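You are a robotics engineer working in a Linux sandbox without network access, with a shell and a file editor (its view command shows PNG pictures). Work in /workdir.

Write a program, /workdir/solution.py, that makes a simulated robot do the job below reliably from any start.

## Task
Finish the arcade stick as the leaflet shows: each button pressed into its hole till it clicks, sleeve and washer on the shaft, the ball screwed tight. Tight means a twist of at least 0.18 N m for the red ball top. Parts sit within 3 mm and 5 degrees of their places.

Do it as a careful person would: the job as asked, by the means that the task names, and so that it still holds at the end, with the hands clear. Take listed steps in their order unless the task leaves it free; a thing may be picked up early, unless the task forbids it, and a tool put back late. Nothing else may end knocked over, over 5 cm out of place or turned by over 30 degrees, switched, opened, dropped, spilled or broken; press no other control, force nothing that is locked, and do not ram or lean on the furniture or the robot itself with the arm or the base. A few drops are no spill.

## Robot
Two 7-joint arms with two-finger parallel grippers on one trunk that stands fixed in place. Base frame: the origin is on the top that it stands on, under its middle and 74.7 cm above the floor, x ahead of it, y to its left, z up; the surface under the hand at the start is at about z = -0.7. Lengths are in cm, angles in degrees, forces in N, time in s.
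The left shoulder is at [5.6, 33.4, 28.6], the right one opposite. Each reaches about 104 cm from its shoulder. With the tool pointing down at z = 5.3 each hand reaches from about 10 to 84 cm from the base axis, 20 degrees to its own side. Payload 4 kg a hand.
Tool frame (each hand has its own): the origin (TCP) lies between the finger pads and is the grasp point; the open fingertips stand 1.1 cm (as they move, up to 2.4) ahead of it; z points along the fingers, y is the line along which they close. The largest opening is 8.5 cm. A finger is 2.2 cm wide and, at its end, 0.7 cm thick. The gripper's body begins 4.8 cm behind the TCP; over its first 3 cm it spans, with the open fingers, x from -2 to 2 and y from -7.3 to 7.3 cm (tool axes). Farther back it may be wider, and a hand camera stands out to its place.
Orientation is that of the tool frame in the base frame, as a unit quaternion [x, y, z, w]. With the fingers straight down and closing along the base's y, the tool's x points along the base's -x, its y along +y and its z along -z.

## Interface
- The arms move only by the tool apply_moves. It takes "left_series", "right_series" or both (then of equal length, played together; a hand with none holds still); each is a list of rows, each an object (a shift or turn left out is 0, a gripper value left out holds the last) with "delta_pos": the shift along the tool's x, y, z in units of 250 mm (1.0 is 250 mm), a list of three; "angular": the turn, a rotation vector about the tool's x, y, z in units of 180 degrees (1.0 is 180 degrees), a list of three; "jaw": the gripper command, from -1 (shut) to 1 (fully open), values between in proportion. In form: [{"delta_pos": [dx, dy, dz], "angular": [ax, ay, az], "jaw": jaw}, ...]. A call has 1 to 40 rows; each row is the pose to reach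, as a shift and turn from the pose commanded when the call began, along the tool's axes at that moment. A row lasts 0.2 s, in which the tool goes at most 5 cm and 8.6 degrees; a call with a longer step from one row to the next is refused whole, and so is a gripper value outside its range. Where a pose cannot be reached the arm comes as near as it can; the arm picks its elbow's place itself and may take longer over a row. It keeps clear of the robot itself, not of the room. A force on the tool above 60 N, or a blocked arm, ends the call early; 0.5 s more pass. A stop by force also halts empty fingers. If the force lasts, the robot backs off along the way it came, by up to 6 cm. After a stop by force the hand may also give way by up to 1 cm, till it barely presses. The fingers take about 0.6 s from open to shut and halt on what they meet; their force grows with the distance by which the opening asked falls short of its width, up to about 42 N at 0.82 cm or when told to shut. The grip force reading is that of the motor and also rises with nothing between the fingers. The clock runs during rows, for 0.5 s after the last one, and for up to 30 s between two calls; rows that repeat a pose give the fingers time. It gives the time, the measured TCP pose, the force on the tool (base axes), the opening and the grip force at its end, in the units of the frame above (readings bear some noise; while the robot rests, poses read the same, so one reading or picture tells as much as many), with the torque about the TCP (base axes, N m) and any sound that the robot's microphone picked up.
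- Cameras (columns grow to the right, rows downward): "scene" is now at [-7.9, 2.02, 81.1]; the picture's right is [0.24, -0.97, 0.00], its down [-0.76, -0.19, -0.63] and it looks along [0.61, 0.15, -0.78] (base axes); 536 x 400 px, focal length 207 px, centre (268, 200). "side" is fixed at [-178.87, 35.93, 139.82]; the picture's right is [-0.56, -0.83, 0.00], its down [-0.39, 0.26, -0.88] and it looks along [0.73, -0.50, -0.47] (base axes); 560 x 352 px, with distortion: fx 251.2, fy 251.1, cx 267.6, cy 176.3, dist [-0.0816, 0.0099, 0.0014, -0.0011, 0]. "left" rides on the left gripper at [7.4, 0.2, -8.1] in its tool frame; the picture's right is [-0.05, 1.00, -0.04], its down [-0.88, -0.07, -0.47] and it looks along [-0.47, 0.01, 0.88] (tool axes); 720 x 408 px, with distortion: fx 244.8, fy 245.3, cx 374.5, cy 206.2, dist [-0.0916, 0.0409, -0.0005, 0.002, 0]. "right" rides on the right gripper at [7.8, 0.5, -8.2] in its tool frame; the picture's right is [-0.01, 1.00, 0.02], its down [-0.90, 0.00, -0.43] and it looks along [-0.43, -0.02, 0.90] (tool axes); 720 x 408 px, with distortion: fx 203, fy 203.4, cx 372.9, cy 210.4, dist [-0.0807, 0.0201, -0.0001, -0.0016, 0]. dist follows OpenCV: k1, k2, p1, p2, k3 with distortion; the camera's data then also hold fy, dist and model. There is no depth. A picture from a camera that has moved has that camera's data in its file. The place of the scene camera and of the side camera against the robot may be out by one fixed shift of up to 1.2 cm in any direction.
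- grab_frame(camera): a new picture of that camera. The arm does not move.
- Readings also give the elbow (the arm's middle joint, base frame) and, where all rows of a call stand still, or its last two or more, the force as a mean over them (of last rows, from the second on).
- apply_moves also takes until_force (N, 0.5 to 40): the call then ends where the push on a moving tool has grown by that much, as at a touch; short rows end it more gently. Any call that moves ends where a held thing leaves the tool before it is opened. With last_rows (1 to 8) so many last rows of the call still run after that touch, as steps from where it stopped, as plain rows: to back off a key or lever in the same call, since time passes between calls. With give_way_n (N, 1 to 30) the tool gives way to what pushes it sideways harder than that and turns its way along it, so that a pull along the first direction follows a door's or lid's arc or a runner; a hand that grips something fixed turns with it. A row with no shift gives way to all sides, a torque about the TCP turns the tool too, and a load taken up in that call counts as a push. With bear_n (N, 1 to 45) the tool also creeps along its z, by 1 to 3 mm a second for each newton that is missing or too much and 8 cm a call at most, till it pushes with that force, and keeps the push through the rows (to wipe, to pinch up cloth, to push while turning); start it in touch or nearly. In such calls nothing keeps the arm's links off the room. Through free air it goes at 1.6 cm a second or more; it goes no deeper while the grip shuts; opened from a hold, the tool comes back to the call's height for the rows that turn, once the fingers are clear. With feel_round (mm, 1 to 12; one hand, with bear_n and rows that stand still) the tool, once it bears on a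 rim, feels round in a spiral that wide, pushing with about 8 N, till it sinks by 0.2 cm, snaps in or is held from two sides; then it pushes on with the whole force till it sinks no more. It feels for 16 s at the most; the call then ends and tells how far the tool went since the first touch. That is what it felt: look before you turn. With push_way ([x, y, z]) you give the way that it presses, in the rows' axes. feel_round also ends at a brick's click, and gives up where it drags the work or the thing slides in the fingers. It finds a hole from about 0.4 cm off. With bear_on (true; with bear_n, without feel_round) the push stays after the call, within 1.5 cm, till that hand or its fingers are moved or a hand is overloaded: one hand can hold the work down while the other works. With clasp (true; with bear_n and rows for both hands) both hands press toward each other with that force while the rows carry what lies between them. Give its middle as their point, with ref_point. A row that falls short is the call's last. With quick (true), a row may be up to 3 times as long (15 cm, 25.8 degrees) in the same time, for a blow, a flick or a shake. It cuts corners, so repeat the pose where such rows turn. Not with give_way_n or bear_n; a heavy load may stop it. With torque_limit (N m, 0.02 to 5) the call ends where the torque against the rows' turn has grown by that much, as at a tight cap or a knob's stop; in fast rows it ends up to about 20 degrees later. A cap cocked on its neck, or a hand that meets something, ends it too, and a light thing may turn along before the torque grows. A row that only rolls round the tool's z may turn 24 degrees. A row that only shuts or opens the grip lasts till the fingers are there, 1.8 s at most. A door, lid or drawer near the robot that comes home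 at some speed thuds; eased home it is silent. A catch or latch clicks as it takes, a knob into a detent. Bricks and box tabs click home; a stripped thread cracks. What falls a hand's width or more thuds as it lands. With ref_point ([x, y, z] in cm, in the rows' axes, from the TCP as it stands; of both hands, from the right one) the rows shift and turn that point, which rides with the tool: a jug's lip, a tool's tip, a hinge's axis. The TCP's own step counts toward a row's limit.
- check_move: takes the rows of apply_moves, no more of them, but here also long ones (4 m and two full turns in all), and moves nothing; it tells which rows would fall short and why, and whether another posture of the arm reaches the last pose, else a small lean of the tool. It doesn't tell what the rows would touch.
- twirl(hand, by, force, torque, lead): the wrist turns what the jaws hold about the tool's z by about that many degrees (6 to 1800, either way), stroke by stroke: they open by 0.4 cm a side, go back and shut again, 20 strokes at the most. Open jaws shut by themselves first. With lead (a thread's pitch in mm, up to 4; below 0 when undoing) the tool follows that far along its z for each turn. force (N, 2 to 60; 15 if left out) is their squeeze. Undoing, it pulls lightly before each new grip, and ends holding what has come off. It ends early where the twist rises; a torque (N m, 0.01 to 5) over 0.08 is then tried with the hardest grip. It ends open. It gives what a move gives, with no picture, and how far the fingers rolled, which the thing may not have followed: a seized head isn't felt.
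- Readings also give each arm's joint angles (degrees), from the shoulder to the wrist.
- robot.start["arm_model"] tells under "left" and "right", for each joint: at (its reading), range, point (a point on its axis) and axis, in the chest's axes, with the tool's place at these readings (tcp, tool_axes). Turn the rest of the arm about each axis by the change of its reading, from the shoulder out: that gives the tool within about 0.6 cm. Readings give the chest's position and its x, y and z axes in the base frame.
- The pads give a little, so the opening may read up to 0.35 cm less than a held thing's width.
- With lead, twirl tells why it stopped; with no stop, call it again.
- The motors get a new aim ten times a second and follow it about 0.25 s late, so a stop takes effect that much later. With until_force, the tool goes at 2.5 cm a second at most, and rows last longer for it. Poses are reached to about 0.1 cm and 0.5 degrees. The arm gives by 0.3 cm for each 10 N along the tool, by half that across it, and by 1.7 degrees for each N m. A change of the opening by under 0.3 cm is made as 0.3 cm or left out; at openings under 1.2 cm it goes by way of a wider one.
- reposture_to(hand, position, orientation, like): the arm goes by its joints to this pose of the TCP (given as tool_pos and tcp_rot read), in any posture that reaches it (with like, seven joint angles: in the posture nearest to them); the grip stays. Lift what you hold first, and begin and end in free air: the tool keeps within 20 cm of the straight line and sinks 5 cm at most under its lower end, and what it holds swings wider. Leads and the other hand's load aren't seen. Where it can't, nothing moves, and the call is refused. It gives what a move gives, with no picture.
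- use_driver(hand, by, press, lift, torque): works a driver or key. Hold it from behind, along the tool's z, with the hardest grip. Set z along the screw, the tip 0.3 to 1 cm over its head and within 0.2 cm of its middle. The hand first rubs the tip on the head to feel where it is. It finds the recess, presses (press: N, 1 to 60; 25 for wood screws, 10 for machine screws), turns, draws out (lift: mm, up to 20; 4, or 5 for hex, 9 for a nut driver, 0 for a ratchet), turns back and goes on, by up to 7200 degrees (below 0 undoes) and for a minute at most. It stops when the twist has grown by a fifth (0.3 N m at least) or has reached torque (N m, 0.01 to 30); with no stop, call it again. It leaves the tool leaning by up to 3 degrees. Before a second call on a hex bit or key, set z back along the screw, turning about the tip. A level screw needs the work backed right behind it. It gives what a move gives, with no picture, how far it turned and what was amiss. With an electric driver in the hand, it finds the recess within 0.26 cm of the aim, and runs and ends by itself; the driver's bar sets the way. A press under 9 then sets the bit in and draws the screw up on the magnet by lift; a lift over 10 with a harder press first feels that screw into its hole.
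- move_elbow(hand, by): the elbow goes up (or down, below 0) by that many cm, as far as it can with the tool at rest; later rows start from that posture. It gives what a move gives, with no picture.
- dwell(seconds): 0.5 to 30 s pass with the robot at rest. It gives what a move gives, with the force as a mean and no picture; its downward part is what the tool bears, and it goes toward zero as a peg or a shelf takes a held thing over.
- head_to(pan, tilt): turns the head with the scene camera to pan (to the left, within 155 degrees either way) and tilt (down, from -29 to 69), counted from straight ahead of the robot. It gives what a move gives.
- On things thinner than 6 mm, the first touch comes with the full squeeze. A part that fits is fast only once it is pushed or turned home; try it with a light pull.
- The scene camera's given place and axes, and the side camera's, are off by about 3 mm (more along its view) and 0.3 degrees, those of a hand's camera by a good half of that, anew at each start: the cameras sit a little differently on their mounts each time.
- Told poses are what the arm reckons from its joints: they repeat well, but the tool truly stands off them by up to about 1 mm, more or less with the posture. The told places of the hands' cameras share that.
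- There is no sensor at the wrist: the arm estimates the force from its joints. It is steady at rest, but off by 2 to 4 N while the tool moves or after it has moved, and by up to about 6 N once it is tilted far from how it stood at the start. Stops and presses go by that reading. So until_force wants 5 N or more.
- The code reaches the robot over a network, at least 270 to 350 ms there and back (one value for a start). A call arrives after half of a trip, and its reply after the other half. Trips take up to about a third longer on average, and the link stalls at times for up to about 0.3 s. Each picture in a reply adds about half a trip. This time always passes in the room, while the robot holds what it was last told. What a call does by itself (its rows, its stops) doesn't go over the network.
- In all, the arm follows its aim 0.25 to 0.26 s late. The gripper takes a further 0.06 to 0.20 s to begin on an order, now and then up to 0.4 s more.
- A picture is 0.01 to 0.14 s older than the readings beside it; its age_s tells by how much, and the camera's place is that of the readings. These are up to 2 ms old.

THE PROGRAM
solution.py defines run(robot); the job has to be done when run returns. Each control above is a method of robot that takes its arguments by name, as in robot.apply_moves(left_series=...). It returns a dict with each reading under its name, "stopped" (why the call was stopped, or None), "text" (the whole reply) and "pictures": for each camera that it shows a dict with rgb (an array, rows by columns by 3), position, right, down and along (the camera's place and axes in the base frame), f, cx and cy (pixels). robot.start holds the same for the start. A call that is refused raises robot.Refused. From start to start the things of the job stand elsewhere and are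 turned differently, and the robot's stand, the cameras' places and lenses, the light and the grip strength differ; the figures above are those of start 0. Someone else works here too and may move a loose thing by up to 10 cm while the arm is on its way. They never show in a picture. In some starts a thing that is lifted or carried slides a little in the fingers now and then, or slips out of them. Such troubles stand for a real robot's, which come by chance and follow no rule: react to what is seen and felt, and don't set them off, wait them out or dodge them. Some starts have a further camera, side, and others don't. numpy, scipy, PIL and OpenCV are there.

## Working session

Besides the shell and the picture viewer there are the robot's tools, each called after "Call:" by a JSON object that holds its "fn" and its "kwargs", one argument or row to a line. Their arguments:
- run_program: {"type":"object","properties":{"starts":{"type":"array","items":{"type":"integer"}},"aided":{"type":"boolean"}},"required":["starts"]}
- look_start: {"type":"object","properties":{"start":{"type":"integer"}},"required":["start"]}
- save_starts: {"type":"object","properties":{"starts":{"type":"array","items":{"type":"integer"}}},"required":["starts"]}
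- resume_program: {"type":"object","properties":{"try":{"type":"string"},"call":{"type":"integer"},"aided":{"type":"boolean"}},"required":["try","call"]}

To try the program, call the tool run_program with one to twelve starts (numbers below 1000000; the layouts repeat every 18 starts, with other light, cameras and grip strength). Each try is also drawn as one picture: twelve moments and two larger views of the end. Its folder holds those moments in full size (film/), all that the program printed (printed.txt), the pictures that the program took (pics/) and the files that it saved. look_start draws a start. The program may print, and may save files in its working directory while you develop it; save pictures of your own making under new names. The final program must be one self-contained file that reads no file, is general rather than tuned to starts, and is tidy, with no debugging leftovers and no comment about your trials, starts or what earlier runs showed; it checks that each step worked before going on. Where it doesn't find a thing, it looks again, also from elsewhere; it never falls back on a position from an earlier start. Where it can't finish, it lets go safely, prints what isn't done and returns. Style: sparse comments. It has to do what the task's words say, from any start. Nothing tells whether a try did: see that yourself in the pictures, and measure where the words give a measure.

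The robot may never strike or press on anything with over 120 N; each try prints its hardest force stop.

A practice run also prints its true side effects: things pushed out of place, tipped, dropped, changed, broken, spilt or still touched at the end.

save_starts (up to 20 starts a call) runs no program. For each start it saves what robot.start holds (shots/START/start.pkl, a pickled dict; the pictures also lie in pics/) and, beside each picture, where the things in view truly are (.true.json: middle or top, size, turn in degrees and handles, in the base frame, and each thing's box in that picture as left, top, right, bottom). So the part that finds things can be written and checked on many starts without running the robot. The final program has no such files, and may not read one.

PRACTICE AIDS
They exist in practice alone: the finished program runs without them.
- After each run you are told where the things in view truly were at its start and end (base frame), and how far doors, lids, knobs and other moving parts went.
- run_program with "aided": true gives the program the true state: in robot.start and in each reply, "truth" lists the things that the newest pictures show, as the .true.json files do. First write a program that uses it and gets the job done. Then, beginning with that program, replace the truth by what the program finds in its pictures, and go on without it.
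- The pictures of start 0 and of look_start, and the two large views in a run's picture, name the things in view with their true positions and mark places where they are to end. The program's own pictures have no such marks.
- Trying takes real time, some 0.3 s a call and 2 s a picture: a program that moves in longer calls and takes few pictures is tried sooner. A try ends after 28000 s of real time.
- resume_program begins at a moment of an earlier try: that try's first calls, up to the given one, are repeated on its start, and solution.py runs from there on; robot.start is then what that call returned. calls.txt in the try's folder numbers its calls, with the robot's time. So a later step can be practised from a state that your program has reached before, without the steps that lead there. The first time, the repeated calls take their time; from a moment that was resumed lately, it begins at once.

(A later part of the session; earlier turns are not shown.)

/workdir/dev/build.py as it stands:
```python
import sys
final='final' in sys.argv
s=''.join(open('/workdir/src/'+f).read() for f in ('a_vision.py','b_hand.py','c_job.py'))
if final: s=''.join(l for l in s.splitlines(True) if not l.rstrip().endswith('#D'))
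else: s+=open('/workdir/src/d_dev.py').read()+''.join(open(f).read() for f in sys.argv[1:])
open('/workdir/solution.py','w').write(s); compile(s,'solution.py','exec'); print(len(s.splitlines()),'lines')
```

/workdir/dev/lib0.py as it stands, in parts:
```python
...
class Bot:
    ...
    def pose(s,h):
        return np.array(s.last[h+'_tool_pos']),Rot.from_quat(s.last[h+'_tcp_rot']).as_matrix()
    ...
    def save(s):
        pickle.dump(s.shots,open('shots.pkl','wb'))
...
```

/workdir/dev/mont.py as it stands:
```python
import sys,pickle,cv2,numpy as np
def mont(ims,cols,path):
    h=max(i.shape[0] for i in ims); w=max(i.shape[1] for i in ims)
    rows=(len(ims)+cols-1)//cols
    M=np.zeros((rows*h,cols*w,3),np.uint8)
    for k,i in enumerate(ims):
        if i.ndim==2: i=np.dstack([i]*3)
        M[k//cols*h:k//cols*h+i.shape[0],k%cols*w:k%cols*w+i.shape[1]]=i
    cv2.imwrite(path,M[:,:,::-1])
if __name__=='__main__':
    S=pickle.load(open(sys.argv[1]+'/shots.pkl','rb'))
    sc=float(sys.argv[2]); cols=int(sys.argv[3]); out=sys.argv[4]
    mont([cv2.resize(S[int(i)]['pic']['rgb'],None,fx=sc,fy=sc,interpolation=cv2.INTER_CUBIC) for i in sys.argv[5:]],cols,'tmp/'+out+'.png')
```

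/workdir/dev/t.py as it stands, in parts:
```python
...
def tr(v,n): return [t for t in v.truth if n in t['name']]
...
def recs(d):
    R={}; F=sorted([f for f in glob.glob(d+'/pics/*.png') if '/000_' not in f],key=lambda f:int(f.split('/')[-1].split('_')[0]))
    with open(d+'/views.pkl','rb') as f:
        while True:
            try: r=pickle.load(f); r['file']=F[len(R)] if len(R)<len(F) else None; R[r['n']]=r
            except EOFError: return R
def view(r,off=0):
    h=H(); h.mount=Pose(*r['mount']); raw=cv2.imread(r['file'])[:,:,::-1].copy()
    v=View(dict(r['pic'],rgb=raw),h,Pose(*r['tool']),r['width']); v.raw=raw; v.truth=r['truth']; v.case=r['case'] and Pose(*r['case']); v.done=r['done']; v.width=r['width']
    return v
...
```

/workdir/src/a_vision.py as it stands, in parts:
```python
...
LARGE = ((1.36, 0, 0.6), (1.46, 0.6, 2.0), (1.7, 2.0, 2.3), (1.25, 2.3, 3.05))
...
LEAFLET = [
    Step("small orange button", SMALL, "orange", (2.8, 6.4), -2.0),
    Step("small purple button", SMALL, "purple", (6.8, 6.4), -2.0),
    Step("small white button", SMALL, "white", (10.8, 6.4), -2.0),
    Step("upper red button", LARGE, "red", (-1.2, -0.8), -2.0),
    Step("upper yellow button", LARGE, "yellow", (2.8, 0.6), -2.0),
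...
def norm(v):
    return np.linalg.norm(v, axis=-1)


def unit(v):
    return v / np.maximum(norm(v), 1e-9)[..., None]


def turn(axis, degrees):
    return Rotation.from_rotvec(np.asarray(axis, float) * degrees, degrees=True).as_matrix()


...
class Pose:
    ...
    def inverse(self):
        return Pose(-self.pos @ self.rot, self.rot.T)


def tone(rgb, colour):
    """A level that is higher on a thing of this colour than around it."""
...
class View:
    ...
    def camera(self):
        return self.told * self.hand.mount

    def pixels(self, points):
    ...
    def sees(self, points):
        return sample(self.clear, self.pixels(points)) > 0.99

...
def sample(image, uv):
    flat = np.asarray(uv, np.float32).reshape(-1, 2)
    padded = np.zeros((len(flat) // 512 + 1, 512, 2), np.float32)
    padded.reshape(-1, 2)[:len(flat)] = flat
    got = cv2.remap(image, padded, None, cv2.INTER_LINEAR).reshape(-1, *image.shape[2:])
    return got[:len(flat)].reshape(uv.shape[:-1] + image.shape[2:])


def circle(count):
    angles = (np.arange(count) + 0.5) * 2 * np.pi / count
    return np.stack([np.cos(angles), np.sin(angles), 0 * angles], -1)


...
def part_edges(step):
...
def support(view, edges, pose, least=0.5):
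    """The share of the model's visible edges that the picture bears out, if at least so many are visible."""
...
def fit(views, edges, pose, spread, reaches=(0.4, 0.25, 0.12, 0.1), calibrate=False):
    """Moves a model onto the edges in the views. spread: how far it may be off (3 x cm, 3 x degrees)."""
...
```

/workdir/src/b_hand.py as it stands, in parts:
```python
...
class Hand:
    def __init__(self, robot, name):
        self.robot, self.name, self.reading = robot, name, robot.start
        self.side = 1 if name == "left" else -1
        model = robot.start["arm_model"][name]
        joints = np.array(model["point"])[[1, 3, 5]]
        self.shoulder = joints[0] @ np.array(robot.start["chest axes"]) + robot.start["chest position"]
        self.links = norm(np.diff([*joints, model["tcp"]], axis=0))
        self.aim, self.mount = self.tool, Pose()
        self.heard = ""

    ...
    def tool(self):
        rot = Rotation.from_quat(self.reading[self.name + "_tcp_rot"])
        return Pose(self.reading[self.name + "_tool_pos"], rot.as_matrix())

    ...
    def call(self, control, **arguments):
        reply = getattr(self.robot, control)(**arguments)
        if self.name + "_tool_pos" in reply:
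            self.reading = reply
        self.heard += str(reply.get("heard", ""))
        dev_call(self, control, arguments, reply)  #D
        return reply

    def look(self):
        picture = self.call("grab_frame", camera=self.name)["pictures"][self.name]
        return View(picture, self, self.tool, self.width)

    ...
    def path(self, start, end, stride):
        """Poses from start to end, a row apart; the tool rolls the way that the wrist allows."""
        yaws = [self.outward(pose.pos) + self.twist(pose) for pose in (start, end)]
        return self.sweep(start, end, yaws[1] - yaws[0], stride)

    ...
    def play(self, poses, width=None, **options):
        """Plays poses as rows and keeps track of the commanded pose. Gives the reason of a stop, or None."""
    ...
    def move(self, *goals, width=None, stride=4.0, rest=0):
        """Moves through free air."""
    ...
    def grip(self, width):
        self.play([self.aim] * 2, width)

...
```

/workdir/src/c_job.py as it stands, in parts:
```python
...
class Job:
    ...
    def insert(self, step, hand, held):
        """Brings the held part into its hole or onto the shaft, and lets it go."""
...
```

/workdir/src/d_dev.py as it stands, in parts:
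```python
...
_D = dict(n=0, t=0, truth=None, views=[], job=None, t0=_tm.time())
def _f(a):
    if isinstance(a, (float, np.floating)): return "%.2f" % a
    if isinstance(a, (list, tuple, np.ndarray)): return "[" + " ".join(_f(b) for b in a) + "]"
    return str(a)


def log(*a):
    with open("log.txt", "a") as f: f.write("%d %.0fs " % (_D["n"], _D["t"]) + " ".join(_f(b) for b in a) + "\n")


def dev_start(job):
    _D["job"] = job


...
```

```bash
cd /workdir && cat > tmp/x1.py <<'E'


def run(robot):
    job = Job(robot); dev_start(job)
    hand = job.hands[1]
    def show():
        hand.look()
        t = [t for t in _D["truth"] if "purple" in t["name"]]
        print(_D["t"], _f(hand.tool.pos), hand.width, hand.reading["right_grasp_force"], t and (_f(hand.tool.inverse()(t[0]["centre"])), t[0]["centre"], t[0].get("tilt")))
    hand.move(hand.aim + -1.2 * Z)
    hand.grip(0)
    show()
    start = hand.aim
    up = start + 4.5 * Z
    poses = hand.path(start, up, 1.5) + hand.path(up, up + (-8, 0, 0), 1.0) + (hand.path(up + (-8, 0, 0), up + (-8, -14, 0), 1.0) + hand.path(up + (-8, -14, 0), up + (-8, 0, 0), 1.0)) * 2
    for k in range(0, len(poses), 4):
        s = hand.play(poses[k:k + 4])
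        if s: print(s)
        show()
        if s: break
    hand.call("dwell", seconds=2); show()
E
python3 dev/build.py tmp/x1.py
```

```text
1107 lines
```

Call:
{"fn": "resume_program", "kwargs": {
  "try": "012_start19",
  "call": 85,
  "aided": true
}}

```text
start 19: the program ran to its end; ended at 228 s after 39 calls; force stops 0; side effects: as little1 is still touched; picture: runs/014_start19/film.png
truly, at the start (base frame, cm): arcade stick case middle [50.6, -8.2, 4.3], turned 133.0 degrees; shaft sleeve middle [70.6, -34.6, 2.1], turned -138.0 degrees; dust washer middle [76.2, -26.3, 1.4], turned -53.0 degrees; large red button middle [36.1, 14.6, 2.1], turned 167.0 degrees; large yellow button middle [27.5, 15.5, 2.1], turned -151.0 degrees; large green button middle [31.8, 11.5, 2.1], turned -113.0 degrees; large blue button middle [48.1, 23.2, 1.6], turned -124.0 degrees; large white button middle [30.7, 3.8, 2.1], turned 120.0 degrees; large red button middle [25.6, 8.6, 2.1], turned 61.0 degrees; large yellow button middle [48.5, 15.6, 1.6], turned -69.0 degrees; large green button middle [34.3, 19.2, 2.1], turned -142.0 degrees; small orange button middle [77.0, -14.6, 2.1], turned 139.0 degrees; small purple button middle [67.4, -26.6, 2.1], turned 130.0 degrees; small white button middle [72.0, -22.5, 2.1], turned -75.0 degrees; red ball top middle [79.1, -19.9, 2.1], turned -60.0 degrees; arcade stick leaflet middle [30.6, -26.6, 13.2], turned 128.0 degrees
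truly, at the end (base frame, cm): arcade stick case middle [50.6, -8.2, 4.3], turned 133.0 degrees; shaft sleeve middle [70.6, -34.6, 2.1], turned -138.0 degrees; dust washer middle [76.2, -26.3, 1.4], turned -53.0 degrees; large red button middle [36.1, 14.6, 2.1], turned 167.0 degrees; large yellow button middle [27.5, 15.5, 2.1], turned -151.0 degrees; large green button middle [31.8, 11.5, 2.1], turned -113.0 degrees; large blue button middle [48.1, 23.2, 1.6], turned -124.0 degrees; large white button middle [30.7, 3.8, 2.1], turned 120.0 degrees; large red button middle [25.6, 8.6, 2.1], turned 61.0 degrees; large yellow button middle [48.5, 15.6, 1.6], turned -69.0 degrees; large green button middle [34.3, 19.2, 2.1], turned -142.0 degrees; small orange button middle [44.0, -10.4, 4.1], turned 156.0 degrees; small purple button middle [59.3, -26.5, 5.7], turned 130.0 degrees; small white button middle [72.0, -22.5, 2.1], turned -75.0 degrees; red ball top middle [79.1, -19.9, 2.1], turned -60.0 degrees; stick parts tray middle [73.6, -24.1, 0.8], turned 140.0 degrees
186.8 [67.30 -26.54 3.19] 2.73 47.8 ('[0.10 -0.03 1.09]', [67.4, -26.5, 2.1], 2)
188.9 [66.32 -26.56 7.68] 2.73 47.4 ('[0.08 -0.05 1.38]', [66.4, -26.5, 6.3], 0)
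191.1 [62.35 -26.55 7.67] 2.73 48.1 ('[-0.05 -0.06 1.37]', [62.3, -26.5, 6.3], 0)
193.2 [59.38 -27.54 7.66] 2.73 47.7 ('[0.02 -0.04 1.36]', [59.4, -27.5, 6.3], 0)
195.4 [59.33 -31.59 7.65] 2.73 47.9 ('[0.08 -0.08 1.65]', [59.4, -31.5, 6.0], 0)
197.8 [59.27 -35.53 7.63] 2.73 47.4 ('[0.13 -0.02 1.63]', [59.4, -35.5, 6.0], 0)
200.0 [59.33 -39.60 7.67] 2.73 47.7 ('[0.08 -0.09 1.97]', [59.4, -39.5, 5.7], 0)
202.1 [59.27 -37.55 7.63] 2.73 47.6 ('[0.14 -0.04 2.03]', [59.4, -37.5, 5.6], 0)
204.2 [59.31 -33.58 7.67] 2.73 47.8 ('[0.10 -0.07 1.97]', [59.4, -33.5, 5.7], 0)
206.4 [59.36 -29.54 7.68] 2.73 48.0 ('[0.04 -0.04 1.98]', [59.4, -29.5, 5.7], 0)
208.8 [59.31 -27.48 7.67] 2.73 48.5 ('[0.09 0.03 1.97]', [59.4, -27.5, 5.7], 0)
211.1 [59.36 -31.54 7.65] 2.73 48.3 ('[0.04 -0.04 2.05]', [59.4, -31.5, 5.6], 0)
213.3 [59.35 -35.51 7.66] 2.73 47.9 ('[0.05 -0.00 2.06]', [59.4, -35.5, 5.6], 0)
215.6 [59.36 -39.59 7.68] 2.73 47.7 ('[0.05 -0.08 1.98]', [59.4, -39.5, 5.7], 0)
217.7 [59.25 -37.51 7.61] 2.73 48.1 ('[0.05 -0.01 2.01]', [59.3, -37.5, 5.6], 0)
219.8 [59.29 -33.56 7.66] 2.73 48.0 ('[0.12 -0.05 1.96]', [59.4, -33.5, 5.7], 0)
221.9 [59.34 -29.52 7.65] 2.73 47.7 ('[0.06 -0.02 2.05]', [59.4, -29.5, 5.6], 0)
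223.9 [59.28 -26.58 7.65] 2.73 48.4 ('[0.03 -0.08 2.05]', [59.3, -26.5, 5.6], 0)
227.3 [59.27 -26.58 7.65] 2.73 48.2 ('[0.04 -0.08 1.95]', [59.3, -26.5, 5.7], 0)
```

```bash
cd /workdir && cat > tmp/u2.py <<'E'
import sys; sys.path.insert(0,'dev')
from t import *
import re
ims=[]
for d in ['011_start4','012_start1','012_start3','012_start5','012_start6','012_start11']:
    R=recs('runs/'+d); L=open('runs/'+d+'/log.txt').read().split('===== ball top')[1]
    n=[int(x) for x in re.findall(r'^(\d+) \d+s (?:above|near)',L,re.M)][-2:]
    for k in n:
        v=view(R[k]); b=tr(v,'ball')[0]
        u=v.pixels(np.array(b['centre'])).astype(int); im=cv2.copyMakeBorder(v.raw,200,200,200,200,0)[u[1]+200-60:u[1]+200+60,u[0]+200-80:u[0]+200+80]
        ims.append(cv2.resize(np.clip(im*1.5,0,255).astype(np.uint8),None,fx=2.3,fy=2.3,interpolation=cv2.INTER_CUBIC))
    T=tr(v,'tray'); 
    for t in T:
        P=Pose(t['centre'],turn(Z,t['yaw'])).inverse(); print(d,t['name'],t['size'],P(b['centre']))
mont(ims,4,'tmp/u2.png')
for d in sorted(glob.glob('runs/012_*')):
    R=recs(d); seen={}
    for n,r in R.items():
        if n>53: break
        for t in r['truth']:
            if 'tray' in t['name']:
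                P=Pose(t['centre'],turn(Z,t['yaw'])).inverse()
                q=[(u['name'].split()[-2][:3],P(u['centre'])[:2].round(1).tolist()) for u in r['truth'] if u is not t and 'case' not in u['name'] and (abs(P(u['centre'])[:2])<np.array(t['size'][:2])/2).all()]
                if len(q)>len(seen.get(t['name'],(0,[]))[1]): seen[t['name']]=(t['size'],q)
    print(d[5:],*seen.values())
E
python3 tmp/u2.py | cut -c1-420
```

```text
011_start4 stick parts tray [16.0, 24.0, 1.8] [-1.83 -6.91  1.2 ]
012_start1 stick parts tray [16.0, 24.0, 1.8] [-1.51 -6.75  1.3 ]
012_start3 stick parts tray [16.0, 24.0, 1.8] [-1.82 -7.21  1.3 ]
012_start5 stick parts tray [16.0, 24.0, 1.8] [-5.32 -6.39  1.3 ]
012_start6 stick parts tray [16.0, 24.0, 1.8] [-5.15 -6.92  1.3 ]
012_start11 stick parts tray [16.0, 24.0, 1.8] [-1.51 -8.56  1.3 ]
012_start0 ([16.0, 29.0, 1.1], [('red', [4.2, 1.8]), ('yel', [4.5, 10.9]), ('gre', [1.6, -3.5]), ('blu', [5.8, -11.5]), ('whi', [-3.0, -2.9]), ('red', [-3.3, 9.6]), ('yel', [-4.6, 2.9]), ('gre', [-3.7, -8.4])]) ([16.0, 24.0, 1.8], [('sha', [-1.9, 7.9]), ('dus', [-3.8, 0.1]), ('ora', [4.9, -7.2]), ('pur', [6.0, 6.9]), ('whi', [3.9, -1.1]), ('bal', [-4.3, -6.3])])
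012_start1 ([16.0, 29.0, 1.1], [('red', [-1.8, -2.0]), ('yel', [5.0, 3.3]), ('gre', [-0.9, 3.2]), ('whi', [-5.4, 9.5]), ('red', [1.6, 9.6]), ('gre', [2.7, -4.1])]) ([16.0, 24.0, 1.8], [('sha', [-4.5, 10.0]), ('dus', [-3.4, 0.0]), ('ora', [3.5, -9.5]), ('pur', [3.1, 5.9]), ('whi', [2.3, -0.2]), ('bal', [-1.5, -6.8])])
012_start10 ([16.0, 29.0, 1.1], [('red', [-3.9, -11.4]), ('yel', [4.4, 8.4]), ('gre', [2.7, -1.5]), ('blu', [-5.1, 2.8]), ('whi', [2.0, 3.8]), ('red', [-3.7, 8.8]), ('yel', [2.9, -12.2]), ('gre', [-2.0, -1.7])]) ([16.0, 24.0, 1.8], [('sha', [-2.3, 10.0]), ('dus', [-3.5, -0.1]), ('ora', [4.4, 5.9]), ('pur', [5.6, -9.0]), ('whi', [4.3, -0.8]), ('bal', [-2.1, -6.4])])
012_start11 ([16.0, 29.0, 1.1], [('red', [0.7, 10.5]), ('yel', [-1.8, -4.9]), ('gre', [3.1, -4.6]), ('whi', [4.4, 2.3]), ('red', [-5.3, 2.8]), ('gre', [-5.8, 10.6])]) ([16.0, 24.0, 1.8], [('sha', [-3.2, 9.9]), ('dus', [-3.5, 0.1]), ('ora', [5.0, -8.6]), ('pur', [2.6, -0.2]), ('whi', [4.3, 5.5]), ('bal', [-1.5, -8.6])])
012_start19 ([16.0, 29.0, 1.1], [('red', [-1.8, -2.0]), ('yel', [5.0, 3.3]), ('gre', [-0.9, 3.2]), ('whi', [-5.4, 9.5]), ('red', [1.6, 9.6]), ('gre', [2.7, -4.1])]) ([16.0, 24.0, 1.8], [('sha', [-4.5, 10.0]), ('dus', [-3.4, 0.0]), ('ora', [3.5, -9.5]), ('pur', [3.1, 5.9]), ('whi', [2.3, -0.2]), ('bal', [-1.5, -6.8])])
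012_start2 ([16.0, 29.0, 1.1], [('red', [3.5, 2.8]), ('yel', [-2.9, 8.6]), ('gre', [1.8, 10.4]), ('blu', [5.2, -11.3]), ('whi', [-4.7, -4.0]), ('red', [-3.9, 2.9]), ('yel', [5.9, -3.2]), ('gre', [-3.8, -8.8])]) ([16.0, 24.0, 1.8], [('sha', [-3.3, 9.0]), ('dus', [-3.7, 0.2]), ('ora', [2.9, -6.4]), ('pur', [2.3, 2.3]), ('whi', [2.9, 6.2]), ('bal', [-3.1, -5.8])])
012_start3 ([16.0, 29.0, 1.1], [('red', [3.0, 9.4]), ('yel', [-0.1, -11.9]), ('gre', [4.1, 1.8]), ('blu', [-1.8, -3.2]), ('whi', [5.3, -3.8]), ('red', [-5.0, 11.8]), ('gre', [-1.5, 3.3])]) ([16.0, 24.0, 1.8], [('sha', [-3.5, 10.3]), ('dus', [-3.8, 0.0]), ('ora', [5.3, 6.4]), ('pur', [5.6, -6.4]), ('whi', [3.3, -0.8]), ('bal', [-1.8, -7.2])])
012_start5 ([16.0, 29.0, 1.1], [('red', [2.2, 9.8]), ('yel', [-4.5, -2.0]), ('gre', [3.7, 4.8]), ('whi', [1.9, -8.4]), ('red', [-2.9, 9.9]), ('yel', [5.5, -2.7]), ('gre', [-5.2, 4.3])]) ([16.0, 24.0, 1.8], [('sha', [-3.3, 9.5]), ('dus', [-3.7, -0.2]), ('ora', [4.6, 1.1]), ('pur', [6.0, 8.0]), ('whi', [4.2, -10.1]), ('bal', [-5.2, -6.5])])
012_start6 ([16.0, 29.0, 1.1], [('red', [1.0, -3.8]), ('yel', [2.2, 2.3]), ('gre', [-2.0, -12.5]), ('blu', [-3.7, -4.8]), ('whi', [-1.6, 9.8]), ('red', [5.6, 9.0]), ('yel', [4.3, -8.1]), ('gre', [-4.2, 5.0])]) ([16.0, 24.0, 1.8], [('sha', [-3.2, 5.2]), ('dus', [-3.8, -0.0]), ('ora', [2.3, 7.1]), ('pur', [1.7, 1.0]), ('whi', [4.0, -8.9]), ('bal', [-5.2, -6.9])])
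012_start7 ([16.0, 29.0, 1.1], [('red', [6.0, 3.1]), ('yel', [-5.6, 2.4]), ('gre', [2.8, -4.2]), ('blu', [-4.5, 9.4]), ('whi', [4.1, 9.3]), ('red', [-0.9, -8.7]), ('yel', [-3.3, -4.2]), ('gre', [4.2, -9.5])]) ([16.0, 24.0, 1.8], [('sha', [-3.2, 8.7]), ('dus', [-3.6, -0.2]), ('ora', [6.1, 7.8]), ('pur', [3.7, -8.5]), ('whi', [2.4, 0.3]), ('bal', [-2.0, -9.0])])
012_start8 ([16.0, 29.0, 1.1], [('red', [2.4, -11.3]), ('yel', [-5.9, 4.5]), ('gre', [-2.8, -8.5]), ('blu', [5.3, -5.2]), ('whi', [-5.5, -3.0]), ('red', [2.8, 12.1]), ('yel', [-4.9, 9.5]), ('gre', [2.7, 2.6])]) ([16.0, 24.0, 1.8], [('sha', [-3.7, 5.9]), ('dus', [-3.7, -0.1]), ('ora', [1.9, 1.4]), ('pur', [2.2, 8.1]), ('whi', [6.3, -7.7]), ('bal', [-4.1, -5.9])])
012_start9 ([16.0, 29.0, 1.1], [('red', [2.4, 3.1]), ('yel', [4.7, 10.3]), ('gre', [-5.8, -8.3]), ('blu', [5.3, -10.0]), ('whi', [2.2, -3.9]), ('red', [-2.2, 10.6]), ('yel', [-5.4, -1.1]), ('gre', [-4.7, 3.5])]) ([16.0, 24.0, 1.8], [('sha', [-4.9, 9.9]), ('dus', [-3.6, 0.2]), ('ora', [4.7, 9.5]), ('pur', [1.6, -6.2]), ('whi', [2.6, 2.2]), ('bal', [-5.2, -6.5])])
```

View /workdir/tmp/u2.png

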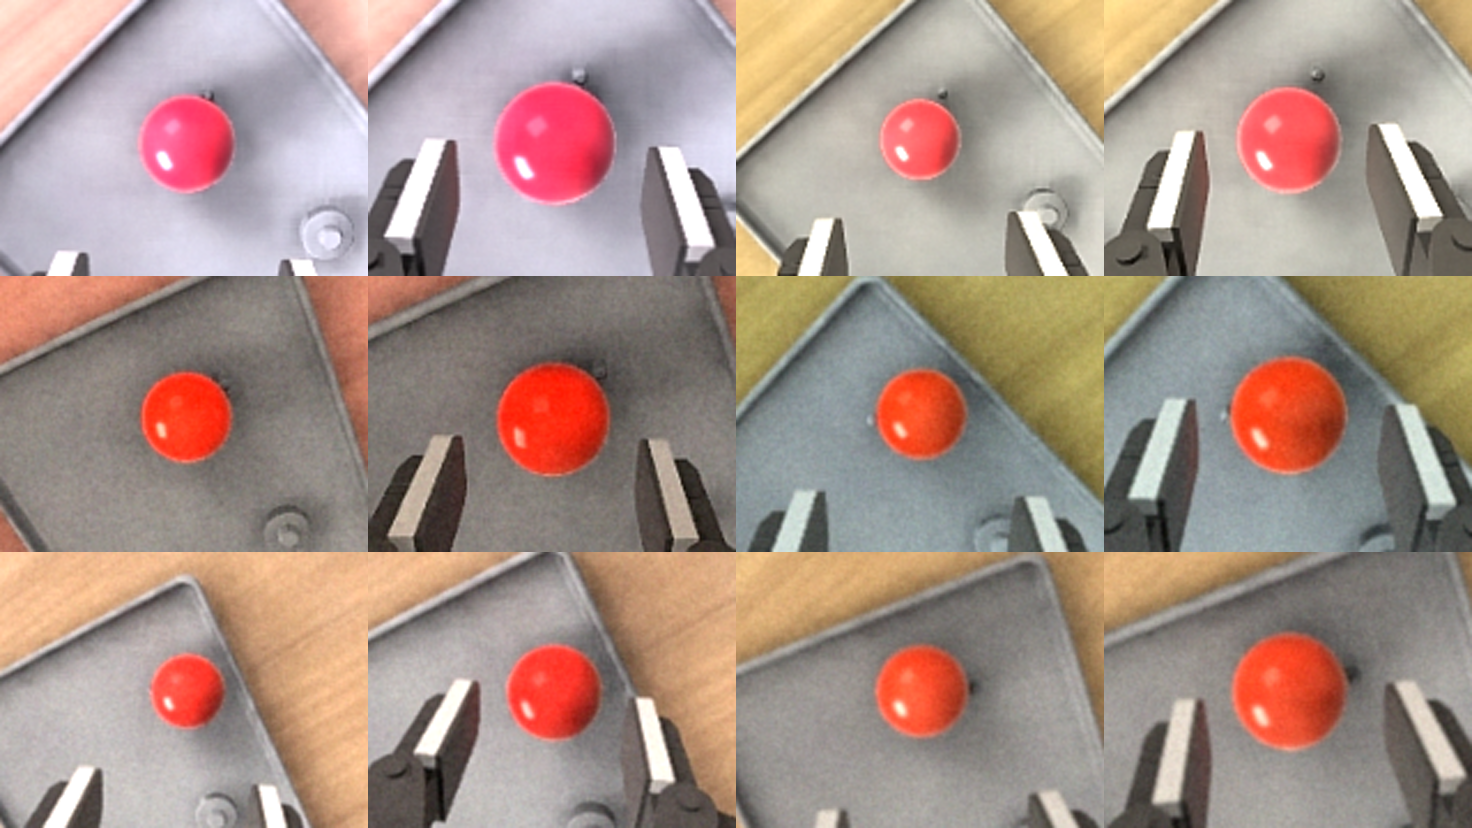

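```bash
cd /workdir && cat > tmp/u2.py <<'E'
import sys; sys.path.insert(0,'dev')
from t import *
import random
random.seed(1)
S={'button':[], 'ball':[]}
for d in sorted(glob.glob('runs/012_*')):
    R=recs(d)
    for n,r in R.items():
        if not r['file'] or r['width']<3.9: continue
        for t in r['truth']:
            if 'red' in t['name'] and t['centre'][2]<2.6:
                e=np.array(r['pic']['position'])-t['centre']
                if norm(e)<32: S['ball' if 'ball' in t['name'] else 'button'].append((np.degrees(np.arccos(unit(e)[2])),norm(e),r,t))
ims=[]
for k in S:
    for lo in (0,5,10,14,18,22,26,30,35,40,45,50):
        c=[s for s in S[k] if lo<=s[0]<lo+5]; random.shuffle(c); got=0
        for a,dist,r,t in c:
            v=view(r); P=np.array(t['centre'])
            if not v.sees(P+circle(8)*1.8).all(): continue
            u=v.pixels(P); h=2.8*v.focal[0]/dist; s=60/h
            im=cv2.warpAffine(v.raw,np.array([[s,0,60-s*u[0]],[0,s,60-s*u[1]]]),(120,120),flags=cv2.INTER_CUBIC)
            cv2.putText(im,'%d %d'%(a,dist),(2,12),0,.4,(255,255,0)); ims.append(im); got+=1
            if got==3: break
        ims+=[np.zeros((120,120,3),np.uint8)]*(3-got)
mont(ims,12,'tmp/u2.png')
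E
python3 tmp/u2.py | cut -c1-420; for s in 1 3 5 6 11; do awk '/=====/{n=$4" "$5} /is_kind/{if(n~/red|ball/)printf "%s: %s %s %s | ", n,$4,$5,$6}' runs/012_start$s/log.txt; echo; done
```

```text
upper red: 1.64 [0.78 1.77] | upper red: 1.71 [0.81 1.80] | upper red: 1.68 [0.50 1.52] | lower red: 1.67 [0.74 1.77] | lower red: 1.66 [0.80 1.78] | lower red: 1.69 [0.95 1.51] | ball top: 1.81 [1.66 0.50] | 
upper red: 1.70 [0.99 1.58] | lower red: 1.33 [0.30 1.85] | lower red: 1.35 [0.46 1.82] | lower red: 1.82 [0.89 1.65] | ball top: 1.89 [1.31 0.54] | 
upper red: 1.74 [0.53 1.77] | upper red: 1.73 [0.52 1.76] | upper red: 1.70 [0.95 1.59] | lower red: 1.74 [0.53 1.79] | lower red: 1.75 [0.54 1.77] | lower red: 1.62 [0.80 1.55] | ball top: 1.72 [1.69 0.55] | 
upper red: 1.59 [0.29 1.73] | upper red: 1.55 [0.36 1.68] | upper red: 1.60 [0.89 1.53] | lower red: 1.57 [0.59 1.71] | lower red: 1.48 [0.18 1.60] | lower red: 1.56 [0.91 1.49] | ball top: 1.62 [1.48 0.19] | 
upper red: 1.54 [0.49 1.80] | upper red: 1.53 [0.59 1.79] | upper red: 1.68 [0.66 1.56] | lower red: 1.54 [0.50 1.76] | lower red: 1.49 [0.60 1.72] | lower red: 1.72 [0.53 1.58] | ball top: 1.76 [1.49 0.50] | 
```

View /workdir/tmp/u2.png

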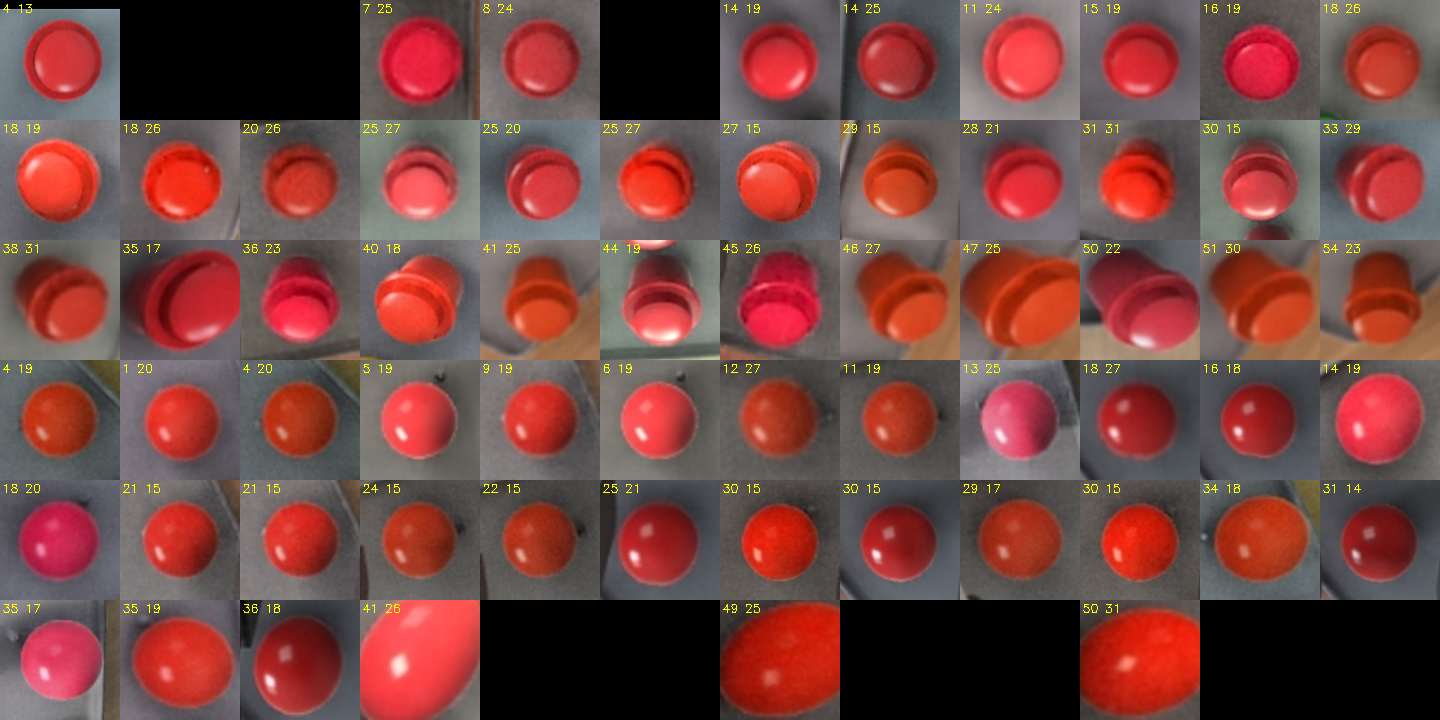

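```bash
cd /workdir && cat > tmp/u3.py <<'E'
import sys; sys.path.insert(0,'dev')
from t import *
import random
random.seed(1)
def ring(view, shape, pose):
    radius,_,top=shape[-1]
    ring=circle(36); eye=pose.inverse()(view.camera.pos)
    ring=ring[(unit(eye-radius*ring-top*Z)*ring).sum(1)>-0.1]
    rim=pose(radius*ring+top*Z)
    out=unit(np.cross(np.cross(Z,ring)@pose.rot.T,view.camera.pos-rim))
    L=tone(sample(view.rgb,view.pixels(rim[:,None]+np.arange(-.6,.31,.1)[:,None]*out[:,None])),'lit')
    d=L[:,:-3]-L[:,3:]
    f1=np.median(d[:,3:6].max(1)-1.5*d[:,0])
    f2=np.median(d[:,3:6].max(1)-np.maximum(d[:,0],0)*2)
    f3=np.median(d[:,3:5].max(1)-np.maximum(d[:,0],0)*2)
    f4=np.percentile(d[:,3:6].max(1),30)
    return f1,f2,f3,f4
out=[]
red=LEAFLET[3]; E=part_edges(red); EB=part_edges(LEAFLET[-1])
for d in sorted(glob.glob('runs/012_*')):
    R=recs(d)
    for n,r in R.items():
        if not r['file'] or r['width']<3.9: continue
        v=None
        for t in r['truth']:
            if 'red' in t['name'] and t['centre'][2]<2.6 and t['tilt']<5:
                e=np.array(r['pic']['position'])-t['centre']; P=np.array(t['centre'])
                if norm(e)<50 and unit(e)[2]>.7:
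                    v=v or view(r)
                    if not v.sees(P+circle(8)*1.8).all(): continue
                    p=fit([v],E,Pose(P-1.65*Z),(1,1,.3,0,0,0)); q=fit([v],EB,Pose(P-1.65*Z),(1,1,.3,0,0,0))
                    out.append(('ball' in t['name'],norm(e),np.degrees(np.arccos(unit(e)[2])),support(v,E,p)-support(v,EB,q),*ring(v,LARGE,p)))
A=np.array(out); np.save('tmp/u3.npy',A)
for lo,hi in((0,22),(22,32),(32,50)):
  for b in (0,1):
    a=A[(A[:,0]==b)&(A[:,1]>lo)&(A[:,1]<=hi)]
    print(lo,hi,'ball' if b else 'butt',len(a),*[np.percentile(a[:,k],[0,5,50,95,100]) for k in range(3,8)])
E
python3 tmp/u3.py
```

```text
0 22 butt 51 [-0.1  -0.07  0.12  0.22  0.23] [0.06 0.15 0.27 0.38 0.45] [0.06 0.14 0.24 0.34 0.38] [0.05 0.12 0.22 0.33 0.37] [0.05 0.13 0.26 0.32 0.36]
0 22 ball 108 [-0.5  -0.46 -0.09  0.    0.03] [-0.08 -0.03  0.05  0.1   0.13] [-0.12 -0.08  0.03  0.07  0.07] [-0.14 -0.1   0.01  0.04  0.05] [0.   0.01 0.05 0.08 0.11]
22 32 butt 58 [-0.15 -0.13  0.03  0.23  0.27] [0.09 0.11 0.22 0.32 0.36] [0.07 0.09 0.2  0.3  0.33] [0.06 0.08 0.19 0.3  0.33] [0.05 0.13 0.24 0.31 0.38]
22 32 ball 50 [-0.5  -0.31  0.01  0.03  0.04] [-0.02 -0.02  0.04  0.09  0.11] [-0.07 -0.06  0.02  0.07  0.09] [-0.08 -0.07  0.01  0.05  0.06] [0.01 0.02 0.08 0.1  0.11]
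32 50 butt 78 [-0.18 -0.13  0.01  0.13  0.37] [0.01 0.06 0.14 0.24 0.3 ] [-0.04  0.01  0.11  0.23  0.27] [-0.04  0.01  0.1   0.22  0.26] [0.09 0.14 0.19 0.25 0.32]
32 50 ball 22 [-0.36 -0.25 -0.06  0.04  0.05] [-0.06 -0.02  0.04  0.09  0.12] [-0.11 -0.06  0.02  0.09  0.12] [-0.13 -0.08  0.    0.06  0.08] [0.04 0.05 0.1  0.13 0.14]
```

```bash
cd /workdir && for s in 011_start4 012_start1 012_start3 012_start5 012_start6 012_start11; do sed -n '/===== ball/,$p' runs/$s/log.txt | grep -E "rests|twirl|seen_at|blocked" | cut -c1-150; done; echo; grep -h "blocked" runs/012_start{0,1,3,5,6,7,8,9,11}/log.txt | head; grep -h "pressed" runs/012_*/log.txt | awk '{print $4}' | sort -n | uniq -c | tr '\n' ' '; grep -rn "feel_round" runs/00*/printed.txt | cut -c1-500 | head -5
```

```text
352 635s ball rests 4.09
356 642s seen_at 0.91 [0.01 0.01 0.51] TRUTH-est [0.11 0.05 0.60] size [3.50 3.50 3.30] tilt 0 foot_top_z [8.10 11.50]
361 702s twirl 720.00 [0.06 -0.05 -0.14] None snap
362 762s twirl 1440.00 [0.00 -0.07 -0.22] None snap
363 829s twirl 2121.00 [0.16 0.01 -0.28] the twist at the wrist rose to the torque asked for snap
365 831s seen_at 0.89 [0.02 0.01 0.06] TRUTH-est [0.11 0.05 0.00] size [3.50 3.50 3.30] tilt 0 foot_top_z [7.60 10.90]
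401 877s ball rests 3.89
405 886s seen_at 0.87 [0.02 0.01 0.44] TRUTH-est [0.05 0.00 0.53] size [3.50 3.50 3.30] tilt 0 foot_top_z [8.40 11.70]
410 947s twirl 720.00 [0.10 -0.01 -0.13] None snap
411 1008s twirl 1440.00 [0.07 -0.02 -0.19] None snap
412 1075s twirl 2074.00 [0.06 -0.01 -0.22] the twist at the wrist rose to the torque asked for snap
414 1077s seen_at 0.85 [0.01 0.02 -0.17] TRUTH-est [0.05 0.00 -0.07] size [3.50 3.50 3.30] tilt 0 foot_top_z [7.80 11.10]
364 824s ball rests 4.03
368 832s seen_at 0.88 [0.02 0.02 0.65] TRUTH-est [0.02 0.02 0.46] size [3.50 3.50 3.30] tilt 0 foot_top_z [7.50 10.80]
373 892s twirl 720.00 [0.06 0.00 -0.09] None snap
374 952s twirl 1440.00 [0.04 -0.01 -0.17] None snap
375 1018s twirl 2072.00 [0.05 0.00 -0.21] the twist at the wrist rose to the torque asked for snap
377 1020s seen_at 0.90 [0.00 0.02 0.09] TRUTH-est [0.02 0.02 -0.04] size [3.50 3.50 3.30] tilt 0 foot_top_z [6.90 10.20]
410 974s ball rests 4.09
414 982s seen_at 0.89 [-0.01 0.00 0.58] TRUTH-est [-0.01 0.07 0.54] size [3.50 3.50 3.30] tilt 0 foot_top_z [8.10 11.50]
419 1043s twirl 720.00 [-0.09 0.00 -0.12] None snap
420 1103s twirl 1440.00 [-0.06 0.07 -0.23] None snap
421 1172s twirl 2085.00 [-0.05 0.05 -0.19] the twist at the wrist rose to the torque asked for snap
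423 1175s seen_at 0.88 [-0.00 0.00 0.01] TRUTH-est [-0.01 0.07 -0.06] size [3.50 3.50 3.30] tilt 0 foot_top_z [7.60 10.90]
410 915s ball rests 4.09
414 923s seen_at 0.90 [0.00 0.01 0.52] TRUTH-est [0.01 0.07 0.56] size [3.50 3.50 3.30] tilt 0 foot_top_z [8.20 11.60]
419 983s twirl 720.00 [0.01 0.03 -0.10] None snap
420 1043s twirl 1440.00 [0.03 0.01 -0.21] None snap
421 1119s twirl 2070.00 [0.05 0.01 -0.16] the twist at the wrist rose to the torque asked for snap
423 1122s seen_at 0.88 [0.00 0.02 -0.04] TRUTH-est [0.01 0.07 -0.04] size [3.50 3.50 3.30] tilt 0 foot_top_z [7.70 11.00]
382 832s ball rests 3.99
386 840s seen_at 0.84 [0.00 0.01 0.44] TRUTH-est [-0.02 -0.09 0.52] size [3.50 3.50 3.30] tilt 0 foot_top_z [8.30 11.60]
391 900s twirl 720.00 [0.01 0.08 -0.09] None snap
392 960s twirl 1440.00 [0.01 -0.00 -0.16] None snap
393 1028s twirl 2079.00 [0.04 0.01 -0.23] the twist at the wrist rose to the torque asked for snap
395 1030s seen_at 0.89 [0.00 0.01 -0.15] TRUTH-est [0.08 -0.09 0.02] size [3.50 3.50 3.30] tilt 0 foot_top_z [7.70 11.00]

361 799s blocked [0.06 0.06 3.72] [-1.40 -0.90 -0.50]
362 800s blocked again [0.07 0.06 3.73] [-1.70 -1.30 -0.30]
345 771s blocked [-0.05 -0.01 0.76] [-0.60 -0.20 -0.30]
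346 773s blocked again [-0.05 -0.01 0.75] [0.40 0.50 0.80]
      2 -0.06       3 -0.05       2 -0.04       4 -0.03       3 -0.02       7 -0.01      11 0.00      14 0.01       8 0.02       7 0.03       3 0.04       6 0.05       6 0.06       4 0.07       5 0.08       2 0.09       1 0.10       1 0.12       1 0.15       2 0.18       1 1.35       1 1.37 
```

```bash
cd /workdir && for f in $(grep -l "blocked" runs/012_start{0,1,3,5,6,7,8,9,11}/log.txt); do echo $f; grep -B5 -A5 "blocked again" $f | cut -c1-170; done; grep -B4 -E "pressed 0\.1[0-9]" runs/012_*/log.txt | cut -c1-120 | head -30
```

```text
runs/012_start1/log.txt
352 780s is_kind 1.60 []
356 786s held [-0.02 0.00 3.96] seen [-0.05 -0.03 0.00] 0.57 TRUTH-est [0.05 -0.05 -0.11] size [1.30 1.30 3.40] tilt 0 foot_top_z [0.40 3.80]
359 793s held [-0.02 0.00 3.96] seen [-0.01 -0.00 0.00] 0.62 TRUTH-est [0.04 0.09 -0.13] size [1.30 1.30 3.40] tilt 0 foot_top_z [10.40 13.80]
359 793s track_case [-0.03 0.14 0.00] 0.17 0.75
361 799s blocked [0.06 0.06 3.72] [-1.40 -0.90 -0.50]
362 800s blocked again [0.07 0.06 3.73] [-1.70 -1.30 -0.30]
365 803s held [-0.02 0.00 3.96] seen [-0.03 -0.03 0.00] 0.61 TRUTH-est [0.04 0.01 -0.09] size [1.30 1.30 3.40] tilt 0 foot_top_z [10.30 13.70]
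365 803s track_case [0.00 -0.02 0.00] 0.03 0.77
370 814s seen_at 0.60 [-0.00 0.00 -0.03] TRUTH-est [0.05 -0.06 -0.02] size [1.30 1.30 3.40] tilt 0 foot_top_z [4.40 7.80]
370 814s ===== washer
370 814s candidates [[0.94 [76.18 -26.27 1.17]] [1.13 [76.18 -26.26 1.23]] [1.15 [76.18 -26.27 1.16]] [1.13 [76.17 -26.29 1.10]]]
runs/012_start6/log.txt
336 754s is_kind 1.52 [0.70 1.49]
340 760s held [-0.40 0.00 3.83] seen [0.02 0.01 0.00] 0.68 TRUTH-est [0.04 -0.06 -0.06] size [3.40 3.40 3.30] tilt 0 foot_top_z [0.30 3.60]
343 766s held [-0.40 0.00 3.83] seen [0.05 0.03 0.01] 0.70 TRUTH-est [0.08 -0.06 -0.01] size [3.40 3.40 3.30] tilt 0 foot_top_z [5.90 9.30]
343 766s track_case [0.07 -0.03 0.00] -0.02 0.86
345 771s blocked [-0.05 -0.01 0.76] [-0.60 -0.20 -0.30]
346 773s blocked again [-0.05 -0.01 0.75] [0.40 0.50 0.80]
349 775s held [-0.40 0.00 3.83] seen [0.06 0.06 0.01] 0.69 TRUTH-est [0.04 -0.02 -0.03] size [3.40 3.40 3.30] tilt 0 foot_top_z [5.90 9.30]
349 775s track_case [-0.00 0.00 0.00] 0.04 0.85
354 783s seen_at 0.90 [-0.00 0.02 0.14] TRUTH-est [0.06 0.05 0.16] size [3.40 3.40 3.30] tilt 0 foot_top_z [2.40 5.70]
357 789s press 0.27 [-1.60 0.80 1.60] 
358 792s press 0.12 [-6.70 5.40 20.20] snap
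runs/012_start1/log.txt-317 698s press 0.32 [0.70 -0.50 0.60] 
runs/012_start1/log.txt-318 700s press 0.22 [-4.30 4.10 21.50] 
runs/012_start1/log.txt-319 702s press 0.16 [-6.90 5.50 31.90] snap
runs/012_start1/log.txt-320 705s press 0.15 [-7.80 7.20 44.70] snap
runs/012_start1/log.txt:321 707s pressed 0.15 [-4.20 4.10 44.60] snap
--
runs/012_start1/log.txt-342 749s press 0.31 [2.10 1.60 0.00] 
runs/012_start1/log.txt-343 752s press 0.26 [-3.20 5.90 19.10] 
runs/012_start1/log.txt-344 755s press 0.19 [-4.90 5.10 33.10] snap
runs/012_start1/log.txt-345 757s press 0.18 [-6.80 6.20 44.00] snap
runs/012_start1/log.txt:346 760s pressed 0.18 [-4.20 5.00 44.10] snap
--
runs/012_start11/log.txt-304 668s press 0.36 [-0.40 0.90 1.40] 
runs/012_start11/log.txt-305 670s press 0.25 [-2.70 2.50 19.30] 
runs/012_start11/log.txt-306 673s press 0.24 [-4.90 3.00 31.70] 
runs/012_start11/log.txt-307 675s press 0.23 [-6.00 5.30 44.10] 
runs/012_start11/log.txt:308 678s pressed 0.18 [-4.20 2.20 46.40] snap
--
runs/012_start5/log.txt-226 548s press 0.27 [-0.70 0.60 1.60] 
runs/012_start5/log.txt-227 550s press 0.24 [-6.40 5.00 19.90] 
runs/012_start5/log.txt-228 553s press 0.22 [-10.80 7.70 32.10] 
runs/012_start5/log.txt-229 555s press 0.12 [-11.40 8.40 45.20] snap
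runs/012_start5/log.txt:230 558s pressed 0.12 [-7.10 5.50 45.50] snap
--
runs/012_start6/log.txt-357 789s press 0.27 [-1.60 0.80 1.60] 
runs/012_start6/log.txt-358 792s press 0.12 [-6.70 5.40 20.20] snap
runs/012_start6/log.txt-359 794s press 0.10 [-7.20 7.40 31.00] snap
runs/012_start6/log.txt-360 796s press 0.10 [-9.20 9.90 45.70] snap
runs/012_start6/log.txt:361 799s pressed 0.10 [-4.00 5.10 44.70] snap
```

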